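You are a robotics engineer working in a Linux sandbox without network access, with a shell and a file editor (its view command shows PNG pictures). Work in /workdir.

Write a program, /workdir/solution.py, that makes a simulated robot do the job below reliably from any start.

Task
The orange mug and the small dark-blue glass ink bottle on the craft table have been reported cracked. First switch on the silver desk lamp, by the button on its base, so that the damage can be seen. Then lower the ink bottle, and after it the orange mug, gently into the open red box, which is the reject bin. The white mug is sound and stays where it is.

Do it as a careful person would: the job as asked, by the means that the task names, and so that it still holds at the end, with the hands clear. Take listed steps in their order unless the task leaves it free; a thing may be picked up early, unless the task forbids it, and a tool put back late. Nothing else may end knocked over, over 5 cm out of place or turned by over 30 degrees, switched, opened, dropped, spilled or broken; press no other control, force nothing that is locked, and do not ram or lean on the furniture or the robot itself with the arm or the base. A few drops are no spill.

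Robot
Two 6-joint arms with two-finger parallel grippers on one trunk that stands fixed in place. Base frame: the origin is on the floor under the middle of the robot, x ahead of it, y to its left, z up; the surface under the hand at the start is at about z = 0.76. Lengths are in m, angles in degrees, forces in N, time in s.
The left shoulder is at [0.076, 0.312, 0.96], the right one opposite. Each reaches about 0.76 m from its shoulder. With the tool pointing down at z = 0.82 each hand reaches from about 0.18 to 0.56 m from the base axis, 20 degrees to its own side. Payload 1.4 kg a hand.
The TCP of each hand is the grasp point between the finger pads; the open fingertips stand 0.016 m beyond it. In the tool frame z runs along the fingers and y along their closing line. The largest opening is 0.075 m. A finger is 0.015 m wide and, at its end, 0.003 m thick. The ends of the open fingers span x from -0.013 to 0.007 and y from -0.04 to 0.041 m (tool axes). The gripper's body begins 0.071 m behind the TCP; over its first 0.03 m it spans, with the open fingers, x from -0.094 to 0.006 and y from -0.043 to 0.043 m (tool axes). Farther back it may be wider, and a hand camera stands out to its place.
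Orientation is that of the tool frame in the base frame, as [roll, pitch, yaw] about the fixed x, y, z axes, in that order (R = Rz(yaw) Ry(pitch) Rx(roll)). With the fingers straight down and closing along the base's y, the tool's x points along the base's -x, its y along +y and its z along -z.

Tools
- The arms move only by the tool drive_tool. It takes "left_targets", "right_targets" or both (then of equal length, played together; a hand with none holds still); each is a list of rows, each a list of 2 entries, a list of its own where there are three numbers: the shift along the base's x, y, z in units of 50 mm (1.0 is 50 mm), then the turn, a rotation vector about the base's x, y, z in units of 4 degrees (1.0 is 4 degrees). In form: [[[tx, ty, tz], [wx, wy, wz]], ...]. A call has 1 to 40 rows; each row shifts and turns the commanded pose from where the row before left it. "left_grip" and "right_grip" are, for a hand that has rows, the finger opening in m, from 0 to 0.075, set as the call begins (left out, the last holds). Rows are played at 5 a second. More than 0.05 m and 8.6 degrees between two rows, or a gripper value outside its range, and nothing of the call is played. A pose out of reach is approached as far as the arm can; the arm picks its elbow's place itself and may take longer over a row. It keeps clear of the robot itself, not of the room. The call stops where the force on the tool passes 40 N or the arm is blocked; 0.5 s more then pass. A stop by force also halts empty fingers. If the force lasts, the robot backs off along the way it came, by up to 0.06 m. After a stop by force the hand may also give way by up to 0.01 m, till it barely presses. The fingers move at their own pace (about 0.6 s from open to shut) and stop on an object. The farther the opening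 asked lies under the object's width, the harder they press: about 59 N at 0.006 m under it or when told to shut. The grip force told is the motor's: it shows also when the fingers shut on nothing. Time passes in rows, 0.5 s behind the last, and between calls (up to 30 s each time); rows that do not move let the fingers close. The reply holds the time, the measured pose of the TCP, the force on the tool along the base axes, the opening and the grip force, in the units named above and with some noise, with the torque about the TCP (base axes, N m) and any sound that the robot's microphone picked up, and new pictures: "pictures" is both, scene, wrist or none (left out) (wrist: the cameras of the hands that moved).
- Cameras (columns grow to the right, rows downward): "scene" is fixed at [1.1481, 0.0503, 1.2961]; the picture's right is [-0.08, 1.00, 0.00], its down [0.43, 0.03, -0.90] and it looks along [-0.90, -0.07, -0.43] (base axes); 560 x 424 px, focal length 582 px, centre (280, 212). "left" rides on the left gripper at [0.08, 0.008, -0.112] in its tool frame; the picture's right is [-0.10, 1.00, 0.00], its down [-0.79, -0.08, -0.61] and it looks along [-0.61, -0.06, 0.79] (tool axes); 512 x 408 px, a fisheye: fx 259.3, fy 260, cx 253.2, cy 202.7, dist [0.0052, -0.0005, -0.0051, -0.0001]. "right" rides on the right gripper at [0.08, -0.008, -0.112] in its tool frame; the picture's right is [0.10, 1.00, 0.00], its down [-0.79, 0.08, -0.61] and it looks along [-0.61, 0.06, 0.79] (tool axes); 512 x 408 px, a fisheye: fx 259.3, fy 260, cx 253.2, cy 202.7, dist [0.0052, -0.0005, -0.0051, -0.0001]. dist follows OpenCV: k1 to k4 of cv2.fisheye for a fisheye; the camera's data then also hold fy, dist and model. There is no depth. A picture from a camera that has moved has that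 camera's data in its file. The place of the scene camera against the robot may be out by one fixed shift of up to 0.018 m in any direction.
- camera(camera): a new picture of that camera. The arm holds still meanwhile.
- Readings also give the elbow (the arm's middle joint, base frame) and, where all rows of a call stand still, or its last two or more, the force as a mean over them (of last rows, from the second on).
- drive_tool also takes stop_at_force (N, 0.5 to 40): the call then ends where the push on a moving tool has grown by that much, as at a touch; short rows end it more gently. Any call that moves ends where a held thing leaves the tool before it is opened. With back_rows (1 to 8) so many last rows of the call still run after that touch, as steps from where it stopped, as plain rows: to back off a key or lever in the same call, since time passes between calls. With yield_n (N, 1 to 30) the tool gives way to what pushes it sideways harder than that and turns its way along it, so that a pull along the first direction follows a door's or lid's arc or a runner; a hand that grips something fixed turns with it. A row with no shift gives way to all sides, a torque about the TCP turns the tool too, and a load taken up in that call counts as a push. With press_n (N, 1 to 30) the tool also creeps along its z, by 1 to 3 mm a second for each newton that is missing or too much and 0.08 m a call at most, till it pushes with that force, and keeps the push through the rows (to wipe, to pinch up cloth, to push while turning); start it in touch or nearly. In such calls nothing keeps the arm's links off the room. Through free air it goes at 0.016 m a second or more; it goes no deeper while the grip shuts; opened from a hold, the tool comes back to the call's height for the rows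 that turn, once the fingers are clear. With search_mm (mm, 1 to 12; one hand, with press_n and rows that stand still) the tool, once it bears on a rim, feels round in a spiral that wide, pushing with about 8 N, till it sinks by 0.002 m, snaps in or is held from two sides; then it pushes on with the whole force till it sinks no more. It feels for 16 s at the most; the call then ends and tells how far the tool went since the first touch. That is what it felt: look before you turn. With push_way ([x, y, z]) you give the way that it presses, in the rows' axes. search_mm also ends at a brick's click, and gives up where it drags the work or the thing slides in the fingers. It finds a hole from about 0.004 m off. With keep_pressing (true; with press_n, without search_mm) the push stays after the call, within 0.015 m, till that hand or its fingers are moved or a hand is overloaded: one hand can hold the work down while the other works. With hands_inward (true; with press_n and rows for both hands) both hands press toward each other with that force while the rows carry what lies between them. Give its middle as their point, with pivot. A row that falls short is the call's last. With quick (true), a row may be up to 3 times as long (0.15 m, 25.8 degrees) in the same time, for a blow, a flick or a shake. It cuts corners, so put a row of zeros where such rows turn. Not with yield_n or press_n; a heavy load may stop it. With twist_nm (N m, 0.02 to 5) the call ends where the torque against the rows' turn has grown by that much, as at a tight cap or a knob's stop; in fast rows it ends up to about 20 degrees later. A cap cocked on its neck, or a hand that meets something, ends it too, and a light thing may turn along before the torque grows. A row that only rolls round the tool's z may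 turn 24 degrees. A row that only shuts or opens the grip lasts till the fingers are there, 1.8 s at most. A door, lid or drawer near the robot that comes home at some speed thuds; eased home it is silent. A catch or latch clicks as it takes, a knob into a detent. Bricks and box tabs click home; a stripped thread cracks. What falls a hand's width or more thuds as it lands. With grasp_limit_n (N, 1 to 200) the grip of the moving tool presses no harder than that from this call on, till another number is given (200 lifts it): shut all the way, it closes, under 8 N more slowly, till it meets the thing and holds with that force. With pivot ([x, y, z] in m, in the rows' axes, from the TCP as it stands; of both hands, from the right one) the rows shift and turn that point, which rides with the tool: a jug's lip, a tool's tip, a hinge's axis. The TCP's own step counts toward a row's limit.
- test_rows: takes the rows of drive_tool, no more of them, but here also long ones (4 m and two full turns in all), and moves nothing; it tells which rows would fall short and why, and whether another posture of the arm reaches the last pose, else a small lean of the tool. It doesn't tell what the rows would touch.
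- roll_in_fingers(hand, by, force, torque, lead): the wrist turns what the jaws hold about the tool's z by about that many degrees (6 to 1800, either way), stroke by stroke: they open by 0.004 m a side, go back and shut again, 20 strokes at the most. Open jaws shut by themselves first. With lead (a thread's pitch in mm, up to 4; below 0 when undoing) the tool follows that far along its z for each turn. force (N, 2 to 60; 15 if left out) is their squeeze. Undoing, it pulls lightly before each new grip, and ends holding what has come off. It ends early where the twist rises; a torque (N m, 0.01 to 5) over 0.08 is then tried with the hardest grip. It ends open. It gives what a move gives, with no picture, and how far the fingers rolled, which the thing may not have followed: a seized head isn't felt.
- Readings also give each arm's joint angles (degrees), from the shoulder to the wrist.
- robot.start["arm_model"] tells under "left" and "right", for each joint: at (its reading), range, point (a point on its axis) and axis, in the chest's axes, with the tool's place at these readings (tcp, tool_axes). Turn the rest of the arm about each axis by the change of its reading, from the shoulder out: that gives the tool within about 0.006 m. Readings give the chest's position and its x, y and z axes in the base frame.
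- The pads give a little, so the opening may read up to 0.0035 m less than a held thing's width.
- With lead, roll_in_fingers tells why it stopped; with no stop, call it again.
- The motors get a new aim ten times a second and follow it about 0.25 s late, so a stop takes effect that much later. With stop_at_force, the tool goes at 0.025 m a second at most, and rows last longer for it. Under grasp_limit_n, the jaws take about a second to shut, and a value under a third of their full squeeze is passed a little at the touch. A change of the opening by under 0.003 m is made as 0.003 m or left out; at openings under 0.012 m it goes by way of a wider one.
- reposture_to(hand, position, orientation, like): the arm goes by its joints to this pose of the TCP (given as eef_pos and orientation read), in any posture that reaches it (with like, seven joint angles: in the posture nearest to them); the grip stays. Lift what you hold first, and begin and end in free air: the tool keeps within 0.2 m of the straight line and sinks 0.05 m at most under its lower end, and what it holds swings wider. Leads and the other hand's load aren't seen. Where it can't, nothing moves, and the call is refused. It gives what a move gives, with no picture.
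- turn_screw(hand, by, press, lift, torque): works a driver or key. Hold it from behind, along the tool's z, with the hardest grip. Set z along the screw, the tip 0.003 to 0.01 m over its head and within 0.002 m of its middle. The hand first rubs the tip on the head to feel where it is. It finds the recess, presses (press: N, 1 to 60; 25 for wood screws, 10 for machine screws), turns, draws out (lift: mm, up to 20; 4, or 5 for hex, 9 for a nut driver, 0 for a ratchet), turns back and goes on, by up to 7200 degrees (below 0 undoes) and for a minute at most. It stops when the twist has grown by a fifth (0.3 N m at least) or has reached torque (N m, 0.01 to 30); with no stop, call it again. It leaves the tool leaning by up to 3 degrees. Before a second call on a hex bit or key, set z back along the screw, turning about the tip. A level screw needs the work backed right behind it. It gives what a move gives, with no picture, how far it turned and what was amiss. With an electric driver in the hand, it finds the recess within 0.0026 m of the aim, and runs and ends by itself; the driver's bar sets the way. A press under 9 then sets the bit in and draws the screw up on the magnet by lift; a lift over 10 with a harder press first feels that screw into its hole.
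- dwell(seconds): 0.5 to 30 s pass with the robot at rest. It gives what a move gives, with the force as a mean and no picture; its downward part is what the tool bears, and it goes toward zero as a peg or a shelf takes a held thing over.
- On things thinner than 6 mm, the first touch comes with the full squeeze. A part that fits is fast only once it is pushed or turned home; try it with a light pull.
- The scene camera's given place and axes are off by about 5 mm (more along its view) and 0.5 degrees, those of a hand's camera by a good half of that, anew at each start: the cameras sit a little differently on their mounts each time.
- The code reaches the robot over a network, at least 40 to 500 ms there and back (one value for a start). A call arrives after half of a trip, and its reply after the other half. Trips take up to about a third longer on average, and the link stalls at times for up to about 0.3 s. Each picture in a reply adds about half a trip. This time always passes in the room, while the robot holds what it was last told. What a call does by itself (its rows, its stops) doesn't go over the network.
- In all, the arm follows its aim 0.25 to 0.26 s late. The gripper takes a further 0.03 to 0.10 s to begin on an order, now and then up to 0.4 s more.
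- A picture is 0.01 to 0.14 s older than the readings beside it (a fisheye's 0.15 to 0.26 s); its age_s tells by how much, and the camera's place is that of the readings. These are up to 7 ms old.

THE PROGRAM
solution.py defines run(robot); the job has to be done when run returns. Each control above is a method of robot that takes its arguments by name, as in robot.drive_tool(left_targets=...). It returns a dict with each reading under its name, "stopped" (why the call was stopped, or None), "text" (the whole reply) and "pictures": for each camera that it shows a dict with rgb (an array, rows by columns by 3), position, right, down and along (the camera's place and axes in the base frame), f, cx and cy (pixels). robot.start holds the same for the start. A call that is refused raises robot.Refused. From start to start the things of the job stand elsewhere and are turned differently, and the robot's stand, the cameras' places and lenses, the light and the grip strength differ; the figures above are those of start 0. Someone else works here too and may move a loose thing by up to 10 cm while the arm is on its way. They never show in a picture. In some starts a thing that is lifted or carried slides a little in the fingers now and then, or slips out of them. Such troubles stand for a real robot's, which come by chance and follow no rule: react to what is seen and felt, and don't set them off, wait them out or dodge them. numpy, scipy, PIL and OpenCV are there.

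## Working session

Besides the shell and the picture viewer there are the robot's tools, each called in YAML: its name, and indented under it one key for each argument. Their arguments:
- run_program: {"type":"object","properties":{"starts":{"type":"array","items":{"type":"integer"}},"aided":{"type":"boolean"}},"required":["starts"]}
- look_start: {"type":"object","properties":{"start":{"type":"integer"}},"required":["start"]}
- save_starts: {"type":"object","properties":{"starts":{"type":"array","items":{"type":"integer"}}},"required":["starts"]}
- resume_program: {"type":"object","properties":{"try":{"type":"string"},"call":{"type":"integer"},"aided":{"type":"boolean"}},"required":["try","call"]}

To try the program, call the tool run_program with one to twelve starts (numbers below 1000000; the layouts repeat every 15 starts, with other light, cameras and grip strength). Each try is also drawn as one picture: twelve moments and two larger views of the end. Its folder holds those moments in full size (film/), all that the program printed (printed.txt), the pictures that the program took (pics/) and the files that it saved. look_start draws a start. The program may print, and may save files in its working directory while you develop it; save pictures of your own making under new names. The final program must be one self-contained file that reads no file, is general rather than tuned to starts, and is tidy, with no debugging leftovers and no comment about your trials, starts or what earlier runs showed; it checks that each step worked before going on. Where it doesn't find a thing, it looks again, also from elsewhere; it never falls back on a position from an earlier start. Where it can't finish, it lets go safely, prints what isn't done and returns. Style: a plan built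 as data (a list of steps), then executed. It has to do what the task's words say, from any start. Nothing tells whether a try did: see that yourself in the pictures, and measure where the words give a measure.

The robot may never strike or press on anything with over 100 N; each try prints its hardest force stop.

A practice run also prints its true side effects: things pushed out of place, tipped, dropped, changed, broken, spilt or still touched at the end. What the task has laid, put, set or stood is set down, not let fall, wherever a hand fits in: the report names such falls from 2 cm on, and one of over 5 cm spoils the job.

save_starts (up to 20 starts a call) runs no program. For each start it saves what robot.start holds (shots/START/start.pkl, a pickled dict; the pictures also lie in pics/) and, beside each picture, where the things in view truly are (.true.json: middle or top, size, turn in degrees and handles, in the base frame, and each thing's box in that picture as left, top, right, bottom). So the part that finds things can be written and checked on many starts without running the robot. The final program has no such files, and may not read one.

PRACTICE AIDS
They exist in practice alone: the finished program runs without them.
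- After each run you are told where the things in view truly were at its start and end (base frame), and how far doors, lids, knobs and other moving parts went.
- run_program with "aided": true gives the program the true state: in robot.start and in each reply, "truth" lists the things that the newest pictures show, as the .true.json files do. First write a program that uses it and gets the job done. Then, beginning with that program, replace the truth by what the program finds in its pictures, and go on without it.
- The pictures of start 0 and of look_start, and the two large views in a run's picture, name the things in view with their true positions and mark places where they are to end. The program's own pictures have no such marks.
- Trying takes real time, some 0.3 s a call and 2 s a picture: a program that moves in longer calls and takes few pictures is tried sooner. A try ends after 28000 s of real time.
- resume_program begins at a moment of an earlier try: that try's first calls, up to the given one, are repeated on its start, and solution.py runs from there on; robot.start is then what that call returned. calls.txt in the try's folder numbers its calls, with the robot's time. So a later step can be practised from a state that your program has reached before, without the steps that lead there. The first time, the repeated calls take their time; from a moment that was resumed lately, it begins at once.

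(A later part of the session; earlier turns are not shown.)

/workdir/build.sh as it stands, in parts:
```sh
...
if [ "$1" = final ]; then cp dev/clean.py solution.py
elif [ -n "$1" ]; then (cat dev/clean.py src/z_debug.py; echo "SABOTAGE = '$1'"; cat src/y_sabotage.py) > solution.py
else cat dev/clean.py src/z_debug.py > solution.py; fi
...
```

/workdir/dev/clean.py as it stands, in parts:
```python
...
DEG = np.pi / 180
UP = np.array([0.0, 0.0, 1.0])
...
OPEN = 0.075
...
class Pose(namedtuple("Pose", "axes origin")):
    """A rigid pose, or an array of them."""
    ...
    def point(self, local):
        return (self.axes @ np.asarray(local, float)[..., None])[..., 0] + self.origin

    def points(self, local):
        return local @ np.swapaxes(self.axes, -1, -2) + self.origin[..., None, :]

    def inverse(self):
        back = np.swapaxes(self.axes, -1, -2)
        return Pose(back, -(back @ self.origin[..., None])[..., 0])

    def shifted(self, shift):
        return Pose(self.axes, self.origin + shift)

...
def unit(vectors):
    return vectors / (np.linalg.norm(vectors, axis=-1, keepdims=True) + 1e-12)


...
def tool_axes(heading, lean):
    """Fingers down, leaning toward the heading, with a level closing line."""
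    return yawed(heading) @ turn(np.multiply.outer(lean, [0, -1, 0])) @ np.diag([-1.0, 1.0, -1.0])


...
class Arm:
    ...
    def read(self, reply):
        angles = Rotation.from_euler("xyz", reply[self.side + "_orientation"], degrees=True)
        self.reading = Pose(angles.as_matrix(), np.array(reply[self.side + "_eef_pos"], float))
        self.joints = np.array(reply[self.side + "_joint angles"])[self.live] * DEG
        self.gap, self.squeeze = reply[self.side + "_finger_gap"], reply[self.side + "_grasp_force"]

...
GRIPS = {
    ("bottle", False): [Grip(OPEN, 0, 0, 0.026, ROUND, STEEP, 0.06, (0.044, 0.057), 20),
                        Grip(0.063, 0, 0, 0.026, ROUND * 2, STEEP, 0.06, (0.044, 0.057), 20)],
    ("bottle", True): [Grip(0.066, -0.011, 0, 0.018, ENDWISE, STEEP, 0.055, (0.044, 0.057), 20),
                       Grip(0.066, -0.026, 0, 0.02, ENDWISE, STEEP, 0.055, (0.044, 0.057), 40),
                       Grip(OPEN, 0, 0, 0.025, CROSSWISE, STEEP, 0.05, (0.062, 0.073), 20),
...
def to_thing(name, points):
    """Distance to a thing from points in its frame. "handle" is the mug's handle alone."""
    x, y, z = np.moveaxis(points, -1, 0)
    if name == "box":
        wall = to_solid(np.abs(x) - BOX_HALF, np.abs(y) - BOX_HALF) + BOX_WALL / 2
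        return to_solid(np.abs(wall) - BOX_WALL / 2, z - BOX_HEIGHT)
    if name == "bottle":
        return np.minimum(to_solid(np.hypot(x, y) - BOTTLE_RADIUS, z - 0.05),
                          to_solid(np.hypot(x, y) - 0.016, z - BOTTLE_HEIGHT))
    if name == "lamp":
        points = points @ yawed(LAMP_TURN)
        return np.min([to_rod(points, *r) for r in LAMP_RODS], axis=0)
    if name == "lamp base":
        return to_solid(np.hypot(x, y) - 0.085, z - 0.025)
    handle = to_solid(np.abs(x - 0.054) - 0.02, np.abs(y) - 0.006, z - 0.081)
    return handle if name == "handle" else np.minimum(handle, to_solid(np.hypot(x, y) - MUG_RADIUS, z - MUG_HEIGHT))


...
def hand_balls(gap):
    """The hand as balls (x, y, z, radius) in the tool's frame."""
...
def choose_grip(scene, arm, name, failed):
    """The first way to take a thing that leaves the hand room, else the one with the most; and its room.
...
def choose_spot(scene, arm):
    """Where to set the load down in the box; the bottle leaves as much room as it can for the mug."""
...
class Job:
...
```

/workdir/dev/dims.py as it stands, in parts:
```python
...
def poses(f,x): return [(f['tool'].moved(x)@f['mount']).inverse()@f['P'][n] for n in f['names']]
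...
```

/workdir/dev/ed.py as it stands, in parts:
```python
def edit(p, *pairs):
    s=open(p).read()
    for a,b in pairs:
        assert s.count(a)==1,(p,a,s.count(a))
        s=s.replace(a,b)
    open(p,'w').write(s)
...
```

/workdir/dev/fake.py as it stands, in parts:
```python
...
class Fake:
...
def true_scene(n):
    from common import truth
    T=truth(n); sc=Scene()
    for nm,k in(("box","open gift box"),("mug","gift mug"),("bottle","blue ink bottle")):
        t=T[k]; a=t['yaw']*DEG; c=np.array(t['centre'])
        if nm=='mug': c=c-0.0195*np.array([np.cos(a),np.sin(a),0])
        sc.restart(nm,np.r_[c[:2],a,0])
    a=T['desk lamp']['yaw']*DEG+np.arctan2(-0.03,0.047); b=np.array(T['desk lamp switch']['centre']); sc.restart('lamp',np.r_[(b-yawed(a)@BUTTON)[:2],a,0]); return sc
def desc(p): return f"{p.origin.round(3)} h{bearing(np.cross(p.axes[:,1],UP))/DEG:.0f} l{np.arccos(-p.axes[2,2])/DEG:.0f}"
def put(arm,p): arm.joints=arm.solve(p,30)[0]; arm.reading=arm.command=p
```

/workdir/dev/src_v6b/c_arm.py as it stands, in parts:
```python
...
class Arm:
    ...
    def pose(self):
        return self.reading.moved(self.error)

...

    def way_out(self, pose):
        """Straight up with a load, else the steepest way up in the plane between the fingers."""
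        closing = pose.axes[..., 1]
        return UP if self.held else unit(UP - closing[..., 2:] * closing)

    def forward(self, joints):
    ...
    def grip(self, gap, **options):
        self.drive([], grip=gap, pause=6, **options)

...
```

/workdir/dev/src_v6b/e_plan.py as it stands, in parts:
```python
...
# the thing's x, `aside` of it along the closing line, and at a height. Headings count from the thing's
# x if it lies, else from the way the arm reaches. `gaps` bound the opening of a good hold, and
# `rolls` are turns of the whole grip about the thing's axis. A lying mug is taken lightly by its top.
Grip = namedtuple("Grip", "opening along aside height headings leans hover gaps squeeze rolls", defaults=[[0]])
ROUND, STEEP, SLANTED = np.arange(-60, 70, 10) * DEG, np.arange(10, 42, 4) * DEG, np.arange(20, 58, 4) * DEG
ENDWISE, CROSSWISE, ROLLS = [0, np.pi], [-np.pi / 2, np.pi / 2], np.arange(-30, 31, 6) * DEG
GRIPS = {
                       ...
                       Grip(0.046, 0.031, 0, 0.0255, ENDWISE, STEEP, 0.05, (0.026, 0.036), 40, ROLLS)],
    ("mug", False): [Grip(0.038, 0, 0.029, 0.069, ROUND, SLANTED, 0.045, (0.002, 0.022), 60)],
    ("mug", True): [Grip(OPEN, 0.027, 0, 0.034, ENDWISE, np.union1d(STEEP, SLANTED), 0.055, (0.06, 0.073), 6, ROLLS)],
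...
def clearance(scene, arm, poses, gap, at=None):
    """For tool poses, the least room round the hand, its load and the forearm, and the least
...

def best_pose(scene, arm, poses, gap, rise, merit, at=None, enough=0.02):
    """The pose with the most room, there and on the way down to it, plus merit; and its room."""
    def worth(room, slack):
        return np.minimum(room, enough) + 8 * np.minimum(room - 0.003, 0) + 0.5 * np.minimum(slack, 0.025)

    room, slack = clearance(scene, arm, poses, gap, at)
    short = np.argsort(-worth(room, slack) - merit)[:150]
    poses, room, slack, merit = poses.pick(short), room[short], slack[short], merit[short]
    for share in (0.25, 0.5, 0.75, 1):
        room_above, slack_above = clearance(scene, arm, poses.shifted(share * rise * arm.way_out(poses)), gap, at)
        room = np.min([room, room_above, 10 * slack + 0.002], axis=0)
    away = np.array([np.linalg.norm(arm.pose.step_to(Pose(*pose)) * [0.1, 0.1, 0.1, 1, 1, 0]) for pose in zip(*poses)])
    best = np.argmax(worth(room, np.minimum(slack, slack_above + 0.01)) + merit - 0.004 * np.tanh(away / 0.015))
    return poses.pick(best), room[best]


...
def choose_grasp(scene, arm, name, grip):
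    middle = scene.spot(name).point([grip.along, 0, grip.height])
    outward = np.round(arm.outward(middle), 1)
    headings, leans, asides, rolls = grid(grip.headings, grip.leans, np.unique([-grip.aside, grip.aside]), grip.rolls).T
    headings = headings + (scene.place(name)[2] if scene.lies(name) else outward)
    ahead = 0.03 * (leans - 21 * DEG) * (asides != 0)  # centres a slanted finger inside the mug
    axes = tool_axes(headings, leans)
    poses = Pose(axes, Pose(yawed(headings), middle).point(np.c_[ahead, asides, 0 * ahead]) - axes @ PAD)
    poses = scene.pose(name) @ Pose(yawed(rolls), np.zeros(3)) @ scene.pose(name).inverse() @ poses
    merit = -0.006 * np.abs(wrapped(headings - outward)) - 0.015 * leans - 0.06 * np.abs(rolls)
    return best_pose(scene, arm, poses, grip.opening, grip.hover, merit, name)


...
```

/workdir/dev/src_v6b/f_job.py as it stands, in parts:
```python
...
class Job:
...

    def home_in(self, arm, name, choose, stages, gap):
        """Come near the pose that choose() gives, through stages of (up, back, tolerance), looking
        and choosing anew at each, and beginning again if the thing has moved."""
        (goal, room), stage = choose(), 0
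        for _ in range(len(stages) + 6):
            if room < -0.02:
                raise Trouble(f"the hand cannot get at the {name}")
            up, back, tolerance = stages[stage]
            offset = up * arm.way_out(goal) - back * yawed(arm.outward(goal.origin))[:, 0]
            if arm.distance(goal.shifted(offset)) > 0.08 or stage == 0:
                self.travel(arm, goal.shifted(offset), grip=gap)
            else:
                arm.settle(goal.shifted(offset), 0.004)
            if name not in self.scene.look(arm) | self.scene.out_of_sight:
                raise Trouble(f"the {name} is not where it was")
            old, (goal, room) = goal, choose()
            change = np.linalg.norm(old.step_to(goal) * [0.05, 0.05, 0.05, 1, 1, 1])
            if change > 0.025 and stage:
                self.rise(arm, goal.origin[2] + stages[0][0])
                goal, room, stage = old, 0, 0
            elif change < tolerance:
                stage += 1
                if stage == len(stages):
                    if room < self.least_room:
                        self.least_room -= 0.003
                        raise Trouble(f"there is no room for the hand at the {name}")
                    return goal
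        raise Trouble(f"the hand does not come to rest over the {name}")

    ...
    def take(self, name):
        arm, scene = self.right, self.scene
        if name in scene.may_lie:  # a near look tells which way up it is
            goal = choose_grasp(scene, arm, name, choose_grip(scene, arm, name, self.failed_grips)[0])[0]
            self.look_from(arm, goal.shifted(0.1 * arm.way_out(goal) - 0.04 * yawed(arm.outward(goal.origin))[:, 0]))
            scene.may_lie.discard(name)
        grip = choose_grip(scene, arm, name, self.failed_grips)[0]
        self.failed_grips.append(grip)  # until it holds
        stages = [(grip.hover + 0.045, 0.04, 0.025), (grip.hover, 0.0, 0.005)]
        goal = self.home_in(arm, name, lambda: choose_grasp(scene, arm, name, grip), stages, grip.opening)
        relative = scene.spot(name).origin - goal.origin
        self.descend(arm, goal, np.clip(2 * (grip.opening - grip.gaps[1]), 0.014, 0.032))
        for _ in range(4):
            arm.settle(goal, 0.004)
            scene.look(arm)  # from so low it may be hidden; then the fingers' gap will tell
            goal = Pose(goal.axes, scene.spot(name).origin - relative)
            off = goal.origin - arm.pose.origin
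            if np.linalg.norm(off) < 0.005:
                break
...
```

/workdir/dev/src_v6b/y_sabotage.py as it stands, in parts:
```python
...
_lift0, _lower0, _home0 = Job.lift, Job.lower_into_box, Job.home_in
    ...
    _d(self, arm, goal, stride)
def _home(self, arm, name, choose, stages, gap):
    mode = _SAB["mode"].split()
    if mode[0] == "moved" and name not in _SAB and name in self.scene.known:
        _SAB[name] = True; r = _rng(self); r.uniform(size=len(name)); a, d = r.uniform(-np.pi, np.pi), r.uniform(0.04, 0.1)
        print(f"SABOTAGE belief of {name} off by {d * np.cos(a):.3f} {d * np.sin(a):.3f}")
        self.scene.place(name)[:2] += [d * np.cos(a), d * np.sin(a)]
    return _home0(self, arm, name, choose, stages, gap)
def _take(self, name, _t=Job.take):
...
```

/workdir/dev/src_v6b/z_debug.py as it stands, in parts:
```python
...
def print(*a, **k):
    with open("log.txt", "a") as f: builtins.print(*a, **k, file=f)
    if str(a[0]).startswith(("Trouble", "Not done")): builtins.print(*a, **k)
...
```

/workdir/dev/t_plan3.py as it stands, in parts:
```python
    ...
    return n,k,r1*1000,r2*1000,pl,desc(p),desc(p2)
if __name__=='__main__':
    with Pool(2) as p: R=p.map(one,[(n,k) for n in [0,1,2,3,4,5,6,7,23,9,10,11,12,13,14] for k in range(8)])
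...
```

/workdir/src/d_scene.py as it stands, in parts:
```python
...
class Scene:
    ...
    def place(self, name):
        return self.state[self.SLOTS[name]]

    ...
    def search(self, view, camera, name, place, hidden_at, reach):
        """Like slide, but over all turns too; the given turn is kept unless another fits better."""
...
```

View /workdir/dev/g.png

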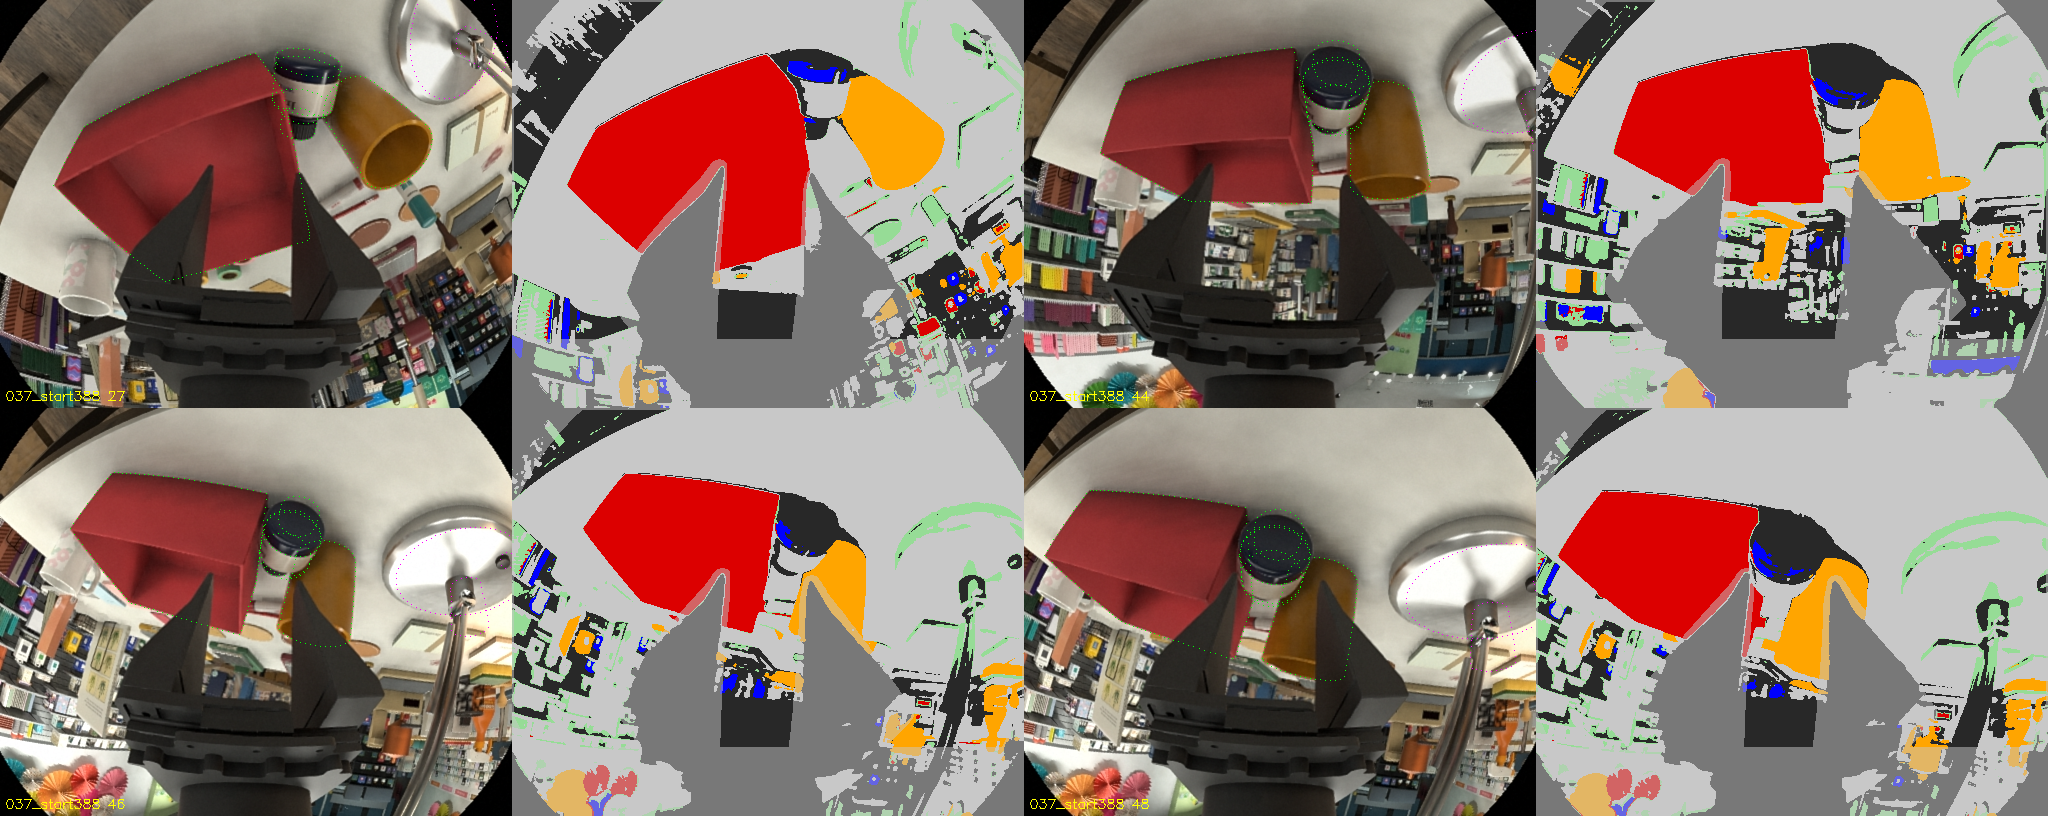

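```bash
cd /workdir; cat dev/sheet.py; python3 dev/sheet.py 4 1 runs/038_start409/pics/{078,088,093,095,098,101,104,111}_right.png; ls -la dev/g.png; grep -h -A12 '"glue stick"' shots/*/pics/*.true.json | tr -d ' \n' | cut -c1-300
```

```text
import cv2,sys,numpy as np
# sheet.py cols scale files...
cols=int(sys.argv[1]); sc=float(sys.argv[2]); ims=[]
for f in sys.argv[3:]:
    im=cv2.imread(f); im=cv2.resize(im,(int(512*sc),int(408*sc)),interpolation=cv2.INTER_AREA)
    cv2.putText(im,'/'.join(f.split('/')[-3::2]).replace('.png',''),(3,14),0,0.45,(0,255,255),1); ims.append(im)
while len(ims)%cols: ims.append(ims[0]*0)
cv2.imwrite('dev/g.png',np.vstack([np.hstack(ims[i:i+cols]) for i in range(0,len(ims),cols)]))
-rw-r--r-- 1 agent agent 2930524 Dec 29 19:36 dev/g.png
{"time_s":0.0,"things":[{"name":"desklampswitch","centre":[0.403,0.177,0.782],"handles":[[0.403,0.177,0.785]],"moves":"slides","axis":[0.0,0.0,-1.0],"now":-0.0,"shut_open":[0.0,0.002],"box":[202,160,212,171]},{"name":"blueinkbottle","centre":[0.37,0.01,0.794],"size":[0.052,0.052,0.068],"yaw":-90.0,"
```

View /workdir/dev/g.png

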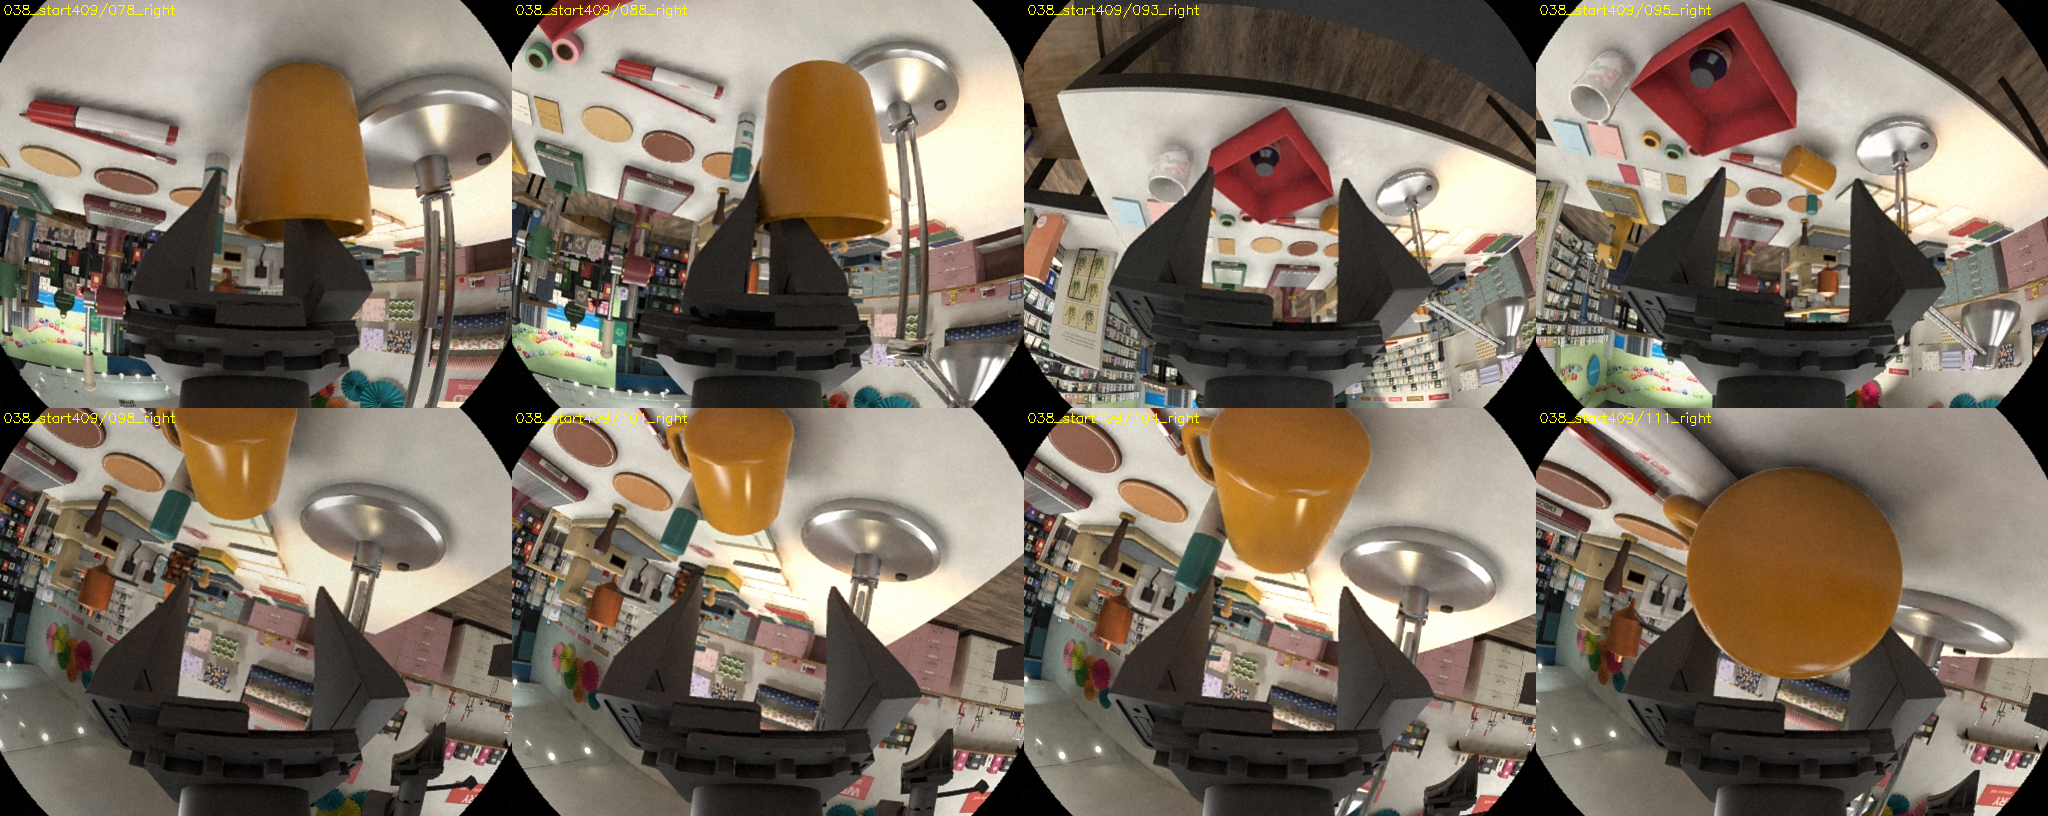

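```bash
cd /workdir; python3 - <<'E'
import re,glob
for f in sorted(glob.glob('runs/0*/log.txt')):
    L=open(f).read().split('\n')
    for i,l in enumerate(L):
        if l.startswith('Trouble') and ('slipped' in l or ' slid ' in l):
            if any('SABOTAGE' in x for x in L[max(0,i-12):i]): continue
            R=[re.search(r't=(\S+) r (\w+).*? at \[.*?(\S+)\s*\].*gap (\S+) sq (\S+)',x) for x in L[max(0,i-7):i]]
            print(f[5:17],l.split(': ')[1][4:20],' | '.join(f"{m[2][:4]} z{m[3]} g{float(m[4])*1000:.1f} s{m[5]}" for m in R[-5:] if m))
E
```

```text
014_start203 bottle slipped o 
014_start208 bottle slipped o 
014_start208 bottle slipped o 
016_start300 bottle slipped o move z0.791 g75.0 s0.1 | grip z0.789 g50.2 s18.1 | repo z0.86 g14.3 s0.0 | move z0.86 g14.3 s0.0
019_start311 bottle slipped o move z0.791 g75.1 s0.1 | grip z0.788 g51.7 s15.9 | repo z0.896 g1.4 s0.0 | move z0.896 g1.4 s0.0
023_start203 mug slipped out  move z0.832 g38.9 s0.0 | grip z0.831 g7.9 s50.2 | repo z0.881 g0.0 s38.1 | move z0.881 g0.0 s38.1
023_start300 mug slipped out  grip z0.828 g8.8 s59.8 | move z0.859 g5.5 s59.0 | repo z0.912 g0.0 s45.1 | move z0.912 g0.0 s45.1
023_start311 mug slipped out  move z0.836 g37.7 s0.1 | grip z0.836 g6.8 s57.0 | repo z0.92 g0.0 s44.5 | move z0.92 g0.0 s44.5
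024_start315 mug slipped out  grip z0.831 g6.7 s58.8 | move z0.865 g4.6 s58.7 | move z0.902 g4.6 s59.3 | repo z0.946 g0.0 s44.9 | move z0.946 g0.0 s44.9
024_start320 bottle slid in t grip z0.79 g51.5 s16.1 | repo z0.847 g30.5 s16.1 | repo z0.847 g30.5 s15.7 | move z0.847 g30.5 s15.7
024_start320 bottle slipped o repo z0.847 g30.5 s15.7 | move z0.847 g30.5 s15.7 | repo z0.901 g0.0 s28.4 | move z0.901 g0.0 s28.4
026_start306 mug slid in the  move z0.888 g68.0 s50.1 | repo z0.855 g66.6 s52.5 | move z0.855 g66.6 s52.5
026_start306 mug slid in the  move z0.926 g66.6 s52.8 | repo z0.928 g64.5 s56.3 | move z0.928 g64.5 s56.3
027_start301 mug slipped out  grip z0.83 g7.8 s59.7 | move z0.841 g7.8 s60.0 | move z0.869 g7.8 s60.1 | repo z0.899 g0.0 s45.6 | move z0.899 g0.0 s45.6
029_start302 mug slipped out  grip z0.801 g70.0 s5.7 | move z0.809 g69.8 s4.5 | repo z0.844 g24.3 s0.8 | repo z0.847 g0.0 s7.2 | move z0.847 g0.0 s7.2
029_start302 mug slid in the  move z0.85 g68.0 s2.8 | push z0.846 g67.8 s2.3 | push z0.844 g68.0 s2.2 | repo z0.845 g68.0 s1.8 | push z0.845 g68.0 s1.8
029_start302 mug slipped out  move z0.995 g67.0 s2.8 | repo z0.972 g23.5 s0.1 | repo z0.972 g0.0 s0.1 | move z0.972 g0.0 s0.1
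029_start303 bottle slipped o move z0.801 g51.0 s18.7 | move z0.832 g51.0 s18.8 | move z0.851 g51.0 s18.1 | repo z0.885 g0.0 s4.6 | move z0.885 g0.0 s4.6
031_start302 bottle slipped o move z0.9 g50.0 s16.3 | repo z0.914 g14.0 s0.0 | move z0.914 g14.0 s0.0
031_start306 bottle slipped o move z0.804 g51.4 s16.2 | move z0.832 g51.4 s16.3 | move z0.85 g51.4 s16.5 | repo z0.899 g0.0 s12.9 | move z0.899 g0.0 s12.9
031_start309 mug slipped out  grip z0.802 g69.7 s10.4 | move z0.817 g69.7 s9.7 | move z0.848 g69.9 s5.3 | repo z0.871 g0.0 s13.1 | move z0.871 g0.0 s13.1
034_start348 bottle slipped o grip z0.788 g31.0 s36.3 | move z0.799 g30.7 s35.7 | repo z0.833 g0.0 s0.0 | move z0.833 g0.0 s0.0
035_start362 mug slipped out  grip z0.835 g6.5 s52.9 | move z0.844 g6.5 s53.0 | repo z0.885 g0.0 s40.8 | move z0.885 g0.0 s40.8
035_start364 bottle slipped o move z0.834 g51.4 s15.5 | move z0.853 g51.4 s16.7 | repo z0.909 g24.4 s0.0 | repo z0.909 g1.7 s0.1 | move z0.909 g1.7 s0.1
036_start380 mug slipped out  move z0.852 g6.4 s52.8 | move z0.875 g6.2 s52.9 | move z0.895 g6.2 s52.5 | repo z0.954 g0.0 s40.9 | move z0.954 g0.0 s40.9
036_start388 bottle slipped o move z0.813 g51.5 s19.7 | move z0.833 g51.5 s19.7 | move z0.853 g51.5 s20.0 | repo z0.902 g0.0 s34.0 | move z0.902 g0.0 s34.0
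```

```bash
cd /workdir && python3 - <<'E'
import sys; sys.path.insert(0,'dev')
from ed import *
edit('src/c_arm.py',
('''    def way_out(self, pose):
        """Straight up with a load, else the steepest way up in the plane between the fingers."""
        closing = pose.axes[..., 1]
        return UP if self.held else unit(UP - closing[..., 2:] * closing)
''','''    def way_out(self, pose, slant=0):
        """Straight up with a load, else up in the plane between the fingers, going back by a slant."""
        closing = pose.axes[..., 1]
        return UP if self.held else unit(UP - closing[..., 2:] * closing) - slant * np.cross(closing, UP)
'''))
edit('src/e_plan.py',
('''# x if it lies, else from the way the arm reaches. `gaps` bound the opening of a good hold, and
# `rolls` are turns of the whole grip about the thing's axis. A lying mug is taken lightly by its top.
Grip = namedtuple("Grip", "opening along aside height headings leans hover gaps squeeze rolls", defaults=[[0]])
''','''# x if it lies, else from the way the arm reaches. `gaps` bound the opening of a good hold, and
# `rolls` are turns of the whole grip about the thing's axis. The mug barely fits between the fingers,
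# so they come in at a `slant`, past its rim. A lying mug is taken lightly by its top.
Grip = namedtuple("Grip", "opening along aside height headings leans hover gaps squeeze rolls slant", defaults=[[0], 0])
'''),
('''    ("mug", False): [Grip(0.038,''','''    ("mug", False): [Grip(OPEN, 0, 0, 0.06, ROUND, SLANTED, 0.045, (0.063, 0.073), 40, slant=1),
                     Grip(0.038,'''),
('''at=None, enough=0.02):''','''at=None, enough=0.02, slant=0):'''),
('''        room_above, slack_above = clearance(scene, arm, poses.shifted(share * rise * arm.way_out(poses)), gap, at)
''','''        above = poses.shifted(share * rise * arm.way_out(poses, slant))
        room_above, slack_above = clearance(scene, arm, above, gap, at)
'''),
('''grip.opening, grip.hover, merit, name)''','''grip.opening, grip.hover, merit, name, slant=grip.slant)'''))
edit('src/f_job.py',
('''def home_in(self, arm, name, choose, stages, gap):''','''def home_in(self, arm, name, choose, stages, gap, slant=0):'''),
('''offset = up * arm.way_out(goal) - back''','''offset = up * arm.way_out(goal, slant) - back'''),
('''        stages = [(grip.hover + 0.045, 0.04, 0.025), (grip.hover, 0.0, 0.005)]
        goal = self.home_in(arm, name, lambda: choose_grasp(scene, arm, name, grip), stages, grip.opening)
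''','''        stages = [(grip.hover + 0.045, 0.04 * (1 - grip.slant), 0.025), (grip.hover, 0.0, 0.005)]
        goal = self.home_in(arm, name, lambda: choose_grasp(scene, arm, name, grip), stages, grip.opening, grip.slant)
'''))
edit('src/y_sabotage.py',('''def _home(self, arm, name, choose, stages, gap):''','''def _home(self, arm, name, *a):'''),('''_home0(self, arm, name, choose, stages, gap)''','''_home0(self, arm, name, *a)'''))
E
./build.sh; cat dev/t_plan.py; cat dev/fake.py | head -50
```

```text
1569 solution.py
from fake import *
import time
for n in [0,1,2,3,4,5,6,7,23,9,10,11,12,13,14]:
    f=Fake(n); j=Job(f); sc=true_scene(n); t0=time.time(); out=[]
    p,room=choose_press(sc,j.left); out.append(f"press {desc(p)} {room*1000:.0f} via {len(choose_route(sc,j.left,p.shifted(0.12*UP-0.1*yawed(j.left.outward(p.origin))[:,0])))}")
    a=j.right; put(a,Pose(tool_axes(.2,.4),np.array([.33,-.08,1.03])))
    for nm in('bottle','mug'):
        p,room=choose_grasp(sc,a,nm,choose_grip(sc,a,nm,[])[0]); put(a,p); out.append(f"{nm} h{desc(p).split(' h')[1]} q3={a.joints[2]/DEG:.0f} {room*1000:.0f}")
        a.held,a.hold,a.gap=nm,p.inverse()@sc.pose(nm),{'bottle':.051,'mug':.011}[nm]; sc.known.discard(nm)
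        p,room=choose_spot(sc,a); put(a,p); q=p@a.hold; out.append(f"-> h{desc(p).split(' h')[1]} {(sc.pose('box').inverse().point(q.origin)[:2]*1000).round(0)} {room*1000:.0f}")
        sc.restart(nm,np.r_[q.origin[:2],bearing(q.axes[:,0]),0]); a.held=None
    print(n,' | '.join(out),f'{time.time()-t0:.1f}s')
import sys,pickle,numpy as np
sys.path.insert(0,'/workdir/dev')
from clean import *
class Fake:
    class Refused(Exception): pass
    def __init__(s,n): s.start=pickle.load(open(f'/workdir/shots/{n}/start.pkl','rb'))
    def camera(s,camera): return {'pictures':{camera:s.start['pictures'][camera]},'text':''}
def true_scene(n):
    from common import truth
    T=truth(n); sc=Scene()
    for nm,k in(("box","open gift box"),("mug","gift mug"),("bottle","blue ink bottle")):
        t=T[k]; a=t['yaw']*DEG; c=np.array(t['centre'])
        if nm=='mug': c=c-0.0195*np.array([np.cos(a),np.sin(a),0])
        sc.restart(nm,np.r_[c[:2],a,0])
    a=T['desk lamp']['yaw']*DEG+np.arctan2(-0.03,0.047); b=np.array(T['desk lamp switch']['centre']); sc.restart('lamp',np.r_[(b-yawed(a)@BUTTON)[:2],a,0]); return sc
def desc(p): return f"{p.origin.round(3)} h{bearing(np.cross(p.axes[:,1],UP))/DEG:.0f} l{np.arccos(-p.axes[2,2])/DEG:.0f}"
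def put(arm,p): arm.joints=arm.solve(p,30)[0]; arm.reading=arm.command=p
```

```bash
cd /workdir/dev && cat > t_plan6.py <<'E'
# standing mug: room for each grip and in the box afterwards; real layouts and random handle turns
from fake import *
from multiprocessing import Pool
def one(a_):
    n,k=a_; r=np.random.default_rng(n*100+k)
    f=Fake(n); j=Job(f); sc=true_scene(n); a=j.right; home=Pose(tool_axes(.2,.4),np.array([.33,-.08,1.03])); put(a,home)
    if k: sc.place('mug')[2]=r.uniform(-np.pi,np.pi)
    p,_=choose_grasp(sc,a,'bottle',choose_grip(sc,a,'bottle',[])[0]); put(a,p)
    a.held,a.hold,a.gap='bottle',p.inverse()@sc.pose('bottle'),.051; sc.known.discard('bottle')
    q,_=choose_spot(sc,a); sc.put('bottle',q@a.hold); a.held=None; a.gap=OPEN; out=[]; txt=[]
    for g in GRIPS['mug',False]:
        s=deepcopy(sc); put(a,home); a.held=None
        p,r1=choose_grasp(s,a,'mug',g); put(a,p); q3=a.joints[2]/DEG
        a.held,a.hold,a.gap='mug',p.inverse()@s.pose('mug'),.069 if g.slant else .007; s.known.discard('mug')
        q,r2=choose_spot(s,a); out+=[r1*1000,r2*1000]; txt.append(f"h{desc(p).split(' h')[1]} q3={q3:.0f} {r1*1000:.0f} -> h{desc(q).split(' h')[1]} {(s.pose('box').inverse().point((q@a.hold).origin)[:2]*1000).round(0)} {r2*1000:.0f}")
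    return n,k,sc.place('mug')[2]/DEG,out,txt
if __name__=='__main__':
    with Pool(2) as p: R=p.map(one,[(n,k) for n in [0,1,2,3,4,5,6,7,23,9,10,11,12,13,14] for k in range(4)])
    print(np.percentile([r[3] for r in R],[0,10,25,50],axis=0).round(0).T.tolist())
    for r in R:
        if r[1]==0 or min(r[3][:2])<6: print(r[0],r[1],'yaw %.0f'%r[2],' || '.join(r[4]))
E
OMP_NUM_THREADS=1 timeout 550 python3 t_plan6.py
```

```text
[[2.0, 6.0, 10.0, 17.0], [6.0, 9.0, 11.0, 11.0], [12.0, 15.0, 17.0, 18.0], [7.0, 11.0, 11.0, 11.0]]
0 0 yaw -167 h24 l32 q3=48 24 -> h23 l32 [-28.  14.] 12 || h34 l36 q3=55 17 -> h-47 l36 [-28.  14.] 15
1 0 yaw 0 h40 l52 q3=107 17 -> h-24 l52 [-35.  -7.] 7 || h40 l20 q3=50 18 -> h-34 l20 [-35. -35.] 11
1 1 yaw 160 h10 l20 q3=49 6 -> h-4 l20 [-35. -21.] 11 || h40 l20 q3=50 27 -> h6 l20 [-35.   7.] 11
2 0 yaw 0 h34 l20 q3=86 7 -> h7 l20 [-14.  28.] 15 || h34 l20 q3=85 18 -> h7 l20 [-28.  28.] 18
2 1 yaw 177 h24 l20 q3=85 6 -> h27 l20 [-14.  28.] 15 || h34 l20 q3=85 20 -> h47 l20 [-21.  28.] 18
2 2 yaw -55 h4 l24 q3=88 3 -> h27 l24 [-14.  28.] 15 || h-16 l20 q3=86 18 -> h7 l20 [-28.  28.] 18
3 0 yaw 89 h64 l20 q3=60 21 -> h13 l20 [-35.  14.] 11 || h34 l20 q3=62 29 -> h33 l20 [-35. -21.] 11
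4 0 yaw 0 h40 l36 q3=53 10 -> h33 l36 [-35.  -7.] 11 || h30 l36 q3=49 14 -> h23 l36 [-35.  -7.] 11
5 0 yaw 0 h34 l20 q3=85 7 -> h63 l20 [-14.  28.] 15 || h34 l20 q3=85 18 -> h23 l20 [-28.  28.] 18
5 1 yaw 179 h24 l20 q3=85 6 -> h-27 l20 [-28. -21.] 9 || h34 l20 q3=85 20 -> h-37 l20 [-28. -28.] 10
6 0 yaw 0 h29 l52 q3=103 15 -> h2 l52 [-14. -21.] 9 || h29 l24 q3=54 18 -> h-8 l24 [  0. -28.] 11
7 0 yaw 0 h34 l36 q3=44 10 -> h15 l36 [-35. -14.] 11 || h24 l40 q3=51 13 -> h15 l40 [-28. -35.] 11
7 1 yaw 152 h4 l52 q3=70 2 -> h-5 l52 [-28.  21.] 13 || h14 l40 q3=51 18 -> h15 l40 [-28.  14.] 15
23 0 yaw 0 h40 l28 q3=56 9 -> h7 l28 [-28.  -0.] 11 || h40 l28 q3=52 17 -> h-3 l28 [-28. -28.] 12
9 0 yaw 0 h40 l20 q3=53 7 -> h-51 l20 [35.  0.] 10 || h40 l20 q3=50 18 -> h-51 l20 [35. 21.] 11
10 0 yaw 0 h40 l44 q3=87 13 -> h60 l44 [-7. 28.] 12 || h40 l28 q3=52 17 -> h40 l28 [-28.  28.] 17
10 2 yaw -43 h20 l40 q3=76 4 -> h80 l40 [-14.  28.] 15 || h0 l28 q3=52 17 -> h40 l28 [-28.  28.] 17
11 0 yaw -27 h-1 l20 q3=79 21 -> h-25 l20 [ -0. -28.] 11 || h19 l20 q3=83 19 -> h-5 l20 [ 35. -35.] 11
12 0 yaw -5 h24 l24 q3=55 19 -> h-35 l24 [-21.  35.] 11 || h44 l24 q3=56 20 -> h-5 l24 [-28.  28.] 14
12 2 yaw -163 h24 l24 q3=55 26 -> h15 l24 [-21.  14.] 6 || h34 l24 q3=54 17 -> h15 l24 [-28.   7.] 8
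13 0 yaw 8 h34 l20 q3=72 20 -> h61 l20 [28. 21.] 13 || h34 l20 q3=72 18 -> h61 l20 [28. 21.] 13
14 0 yaw 0 h34 l20 q3=69 7 -> h-8 l20 [  0. -28.] 11 || h34 l20 q3=67 18 -> h-8 l20 [ 35. -28.] 11
14 3 yaw -40 h14 l20 q3=67 3 -> h12 l20 [  0. -28.] 11 || h4 l20 q3=72 19 -> h2 l20 [ 35. -28.] 11
```

```bash
cd /workdir/dev && cat > /tmp/t.py <<'E'
import sys; sys.path.insert(0,'/workdir/dev')
from fake import *
import clean
for n in (2,4,7,14,1):
    f=Fake(n); j=Job(f); sc=true_scene(n); a=j.right; put(a,Pose(tool_axes(.2,.4),np.array([.33,-.08,1.03]))); sc.known.discard('bottle')
    g=GRIPS['mug',False][0]; p,r=choose_grasp(sc,a,'mug',g); hand=hand_balls(OPEN); print(n,desc(p),round(r*1000))
    for sh in (0,1):
        q=p.shifted(sh*.045*a.way_out(p,1)); pts=q.points(hand[:,:3])
        for nm,s in(('lamp','lamp'),('lamp','lamp base'),('mug','handle'),('box','box')):
            d=to_thing(s,sc.pose(nm).inverse().points(pts))-hand[:,3]; k=d.argmin()
            if d[k]<.02: print('  ',sh,s,round(d[k]*1000),(hand[k]*1000).round())
E
OMP_NUM_THREADS=1 python3 /tmp/t.py
```

```text
2 [ 0.434 -0.024  0.826] h34 l20 7
   0 lamp 13 [-44.  50. -85.  16.]
   0 handle 15 [-29. -38.  -8.   0.]
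   1 lamp 7 [-96.  65. -70.   0.]
4 [0.533 0.075 0.824] h40 l36 10
   0 lamp 10 [-96.  65. -70.   0.]
   0 handle 17 [-19. -38.   4.   0.]
7 [0.583 0.026 0.824] h34 l36 10
   0 lamp 12 [-80.  50. -85.  16.]
   0 box 16 [  93.   -8. -128.   20.]
   1 lamp 17 [-96.  63. -56.   0.]
14 [ 0.484 -0.024  0.826] h34 l20 7
   0 lamp 13 [-44.  50. -85.  16.]
   0 handle 15 [-29. -38.  -8.   0.]
   1 lamp 7 [-96.  65. -70.   0.]
1 [0.483 0.024 0.822] h40 l52 17
   0 lamp 17 [-96.  63. -56.   0.]
   0 handle 18 [ -8. -38.  16.   0.]
```

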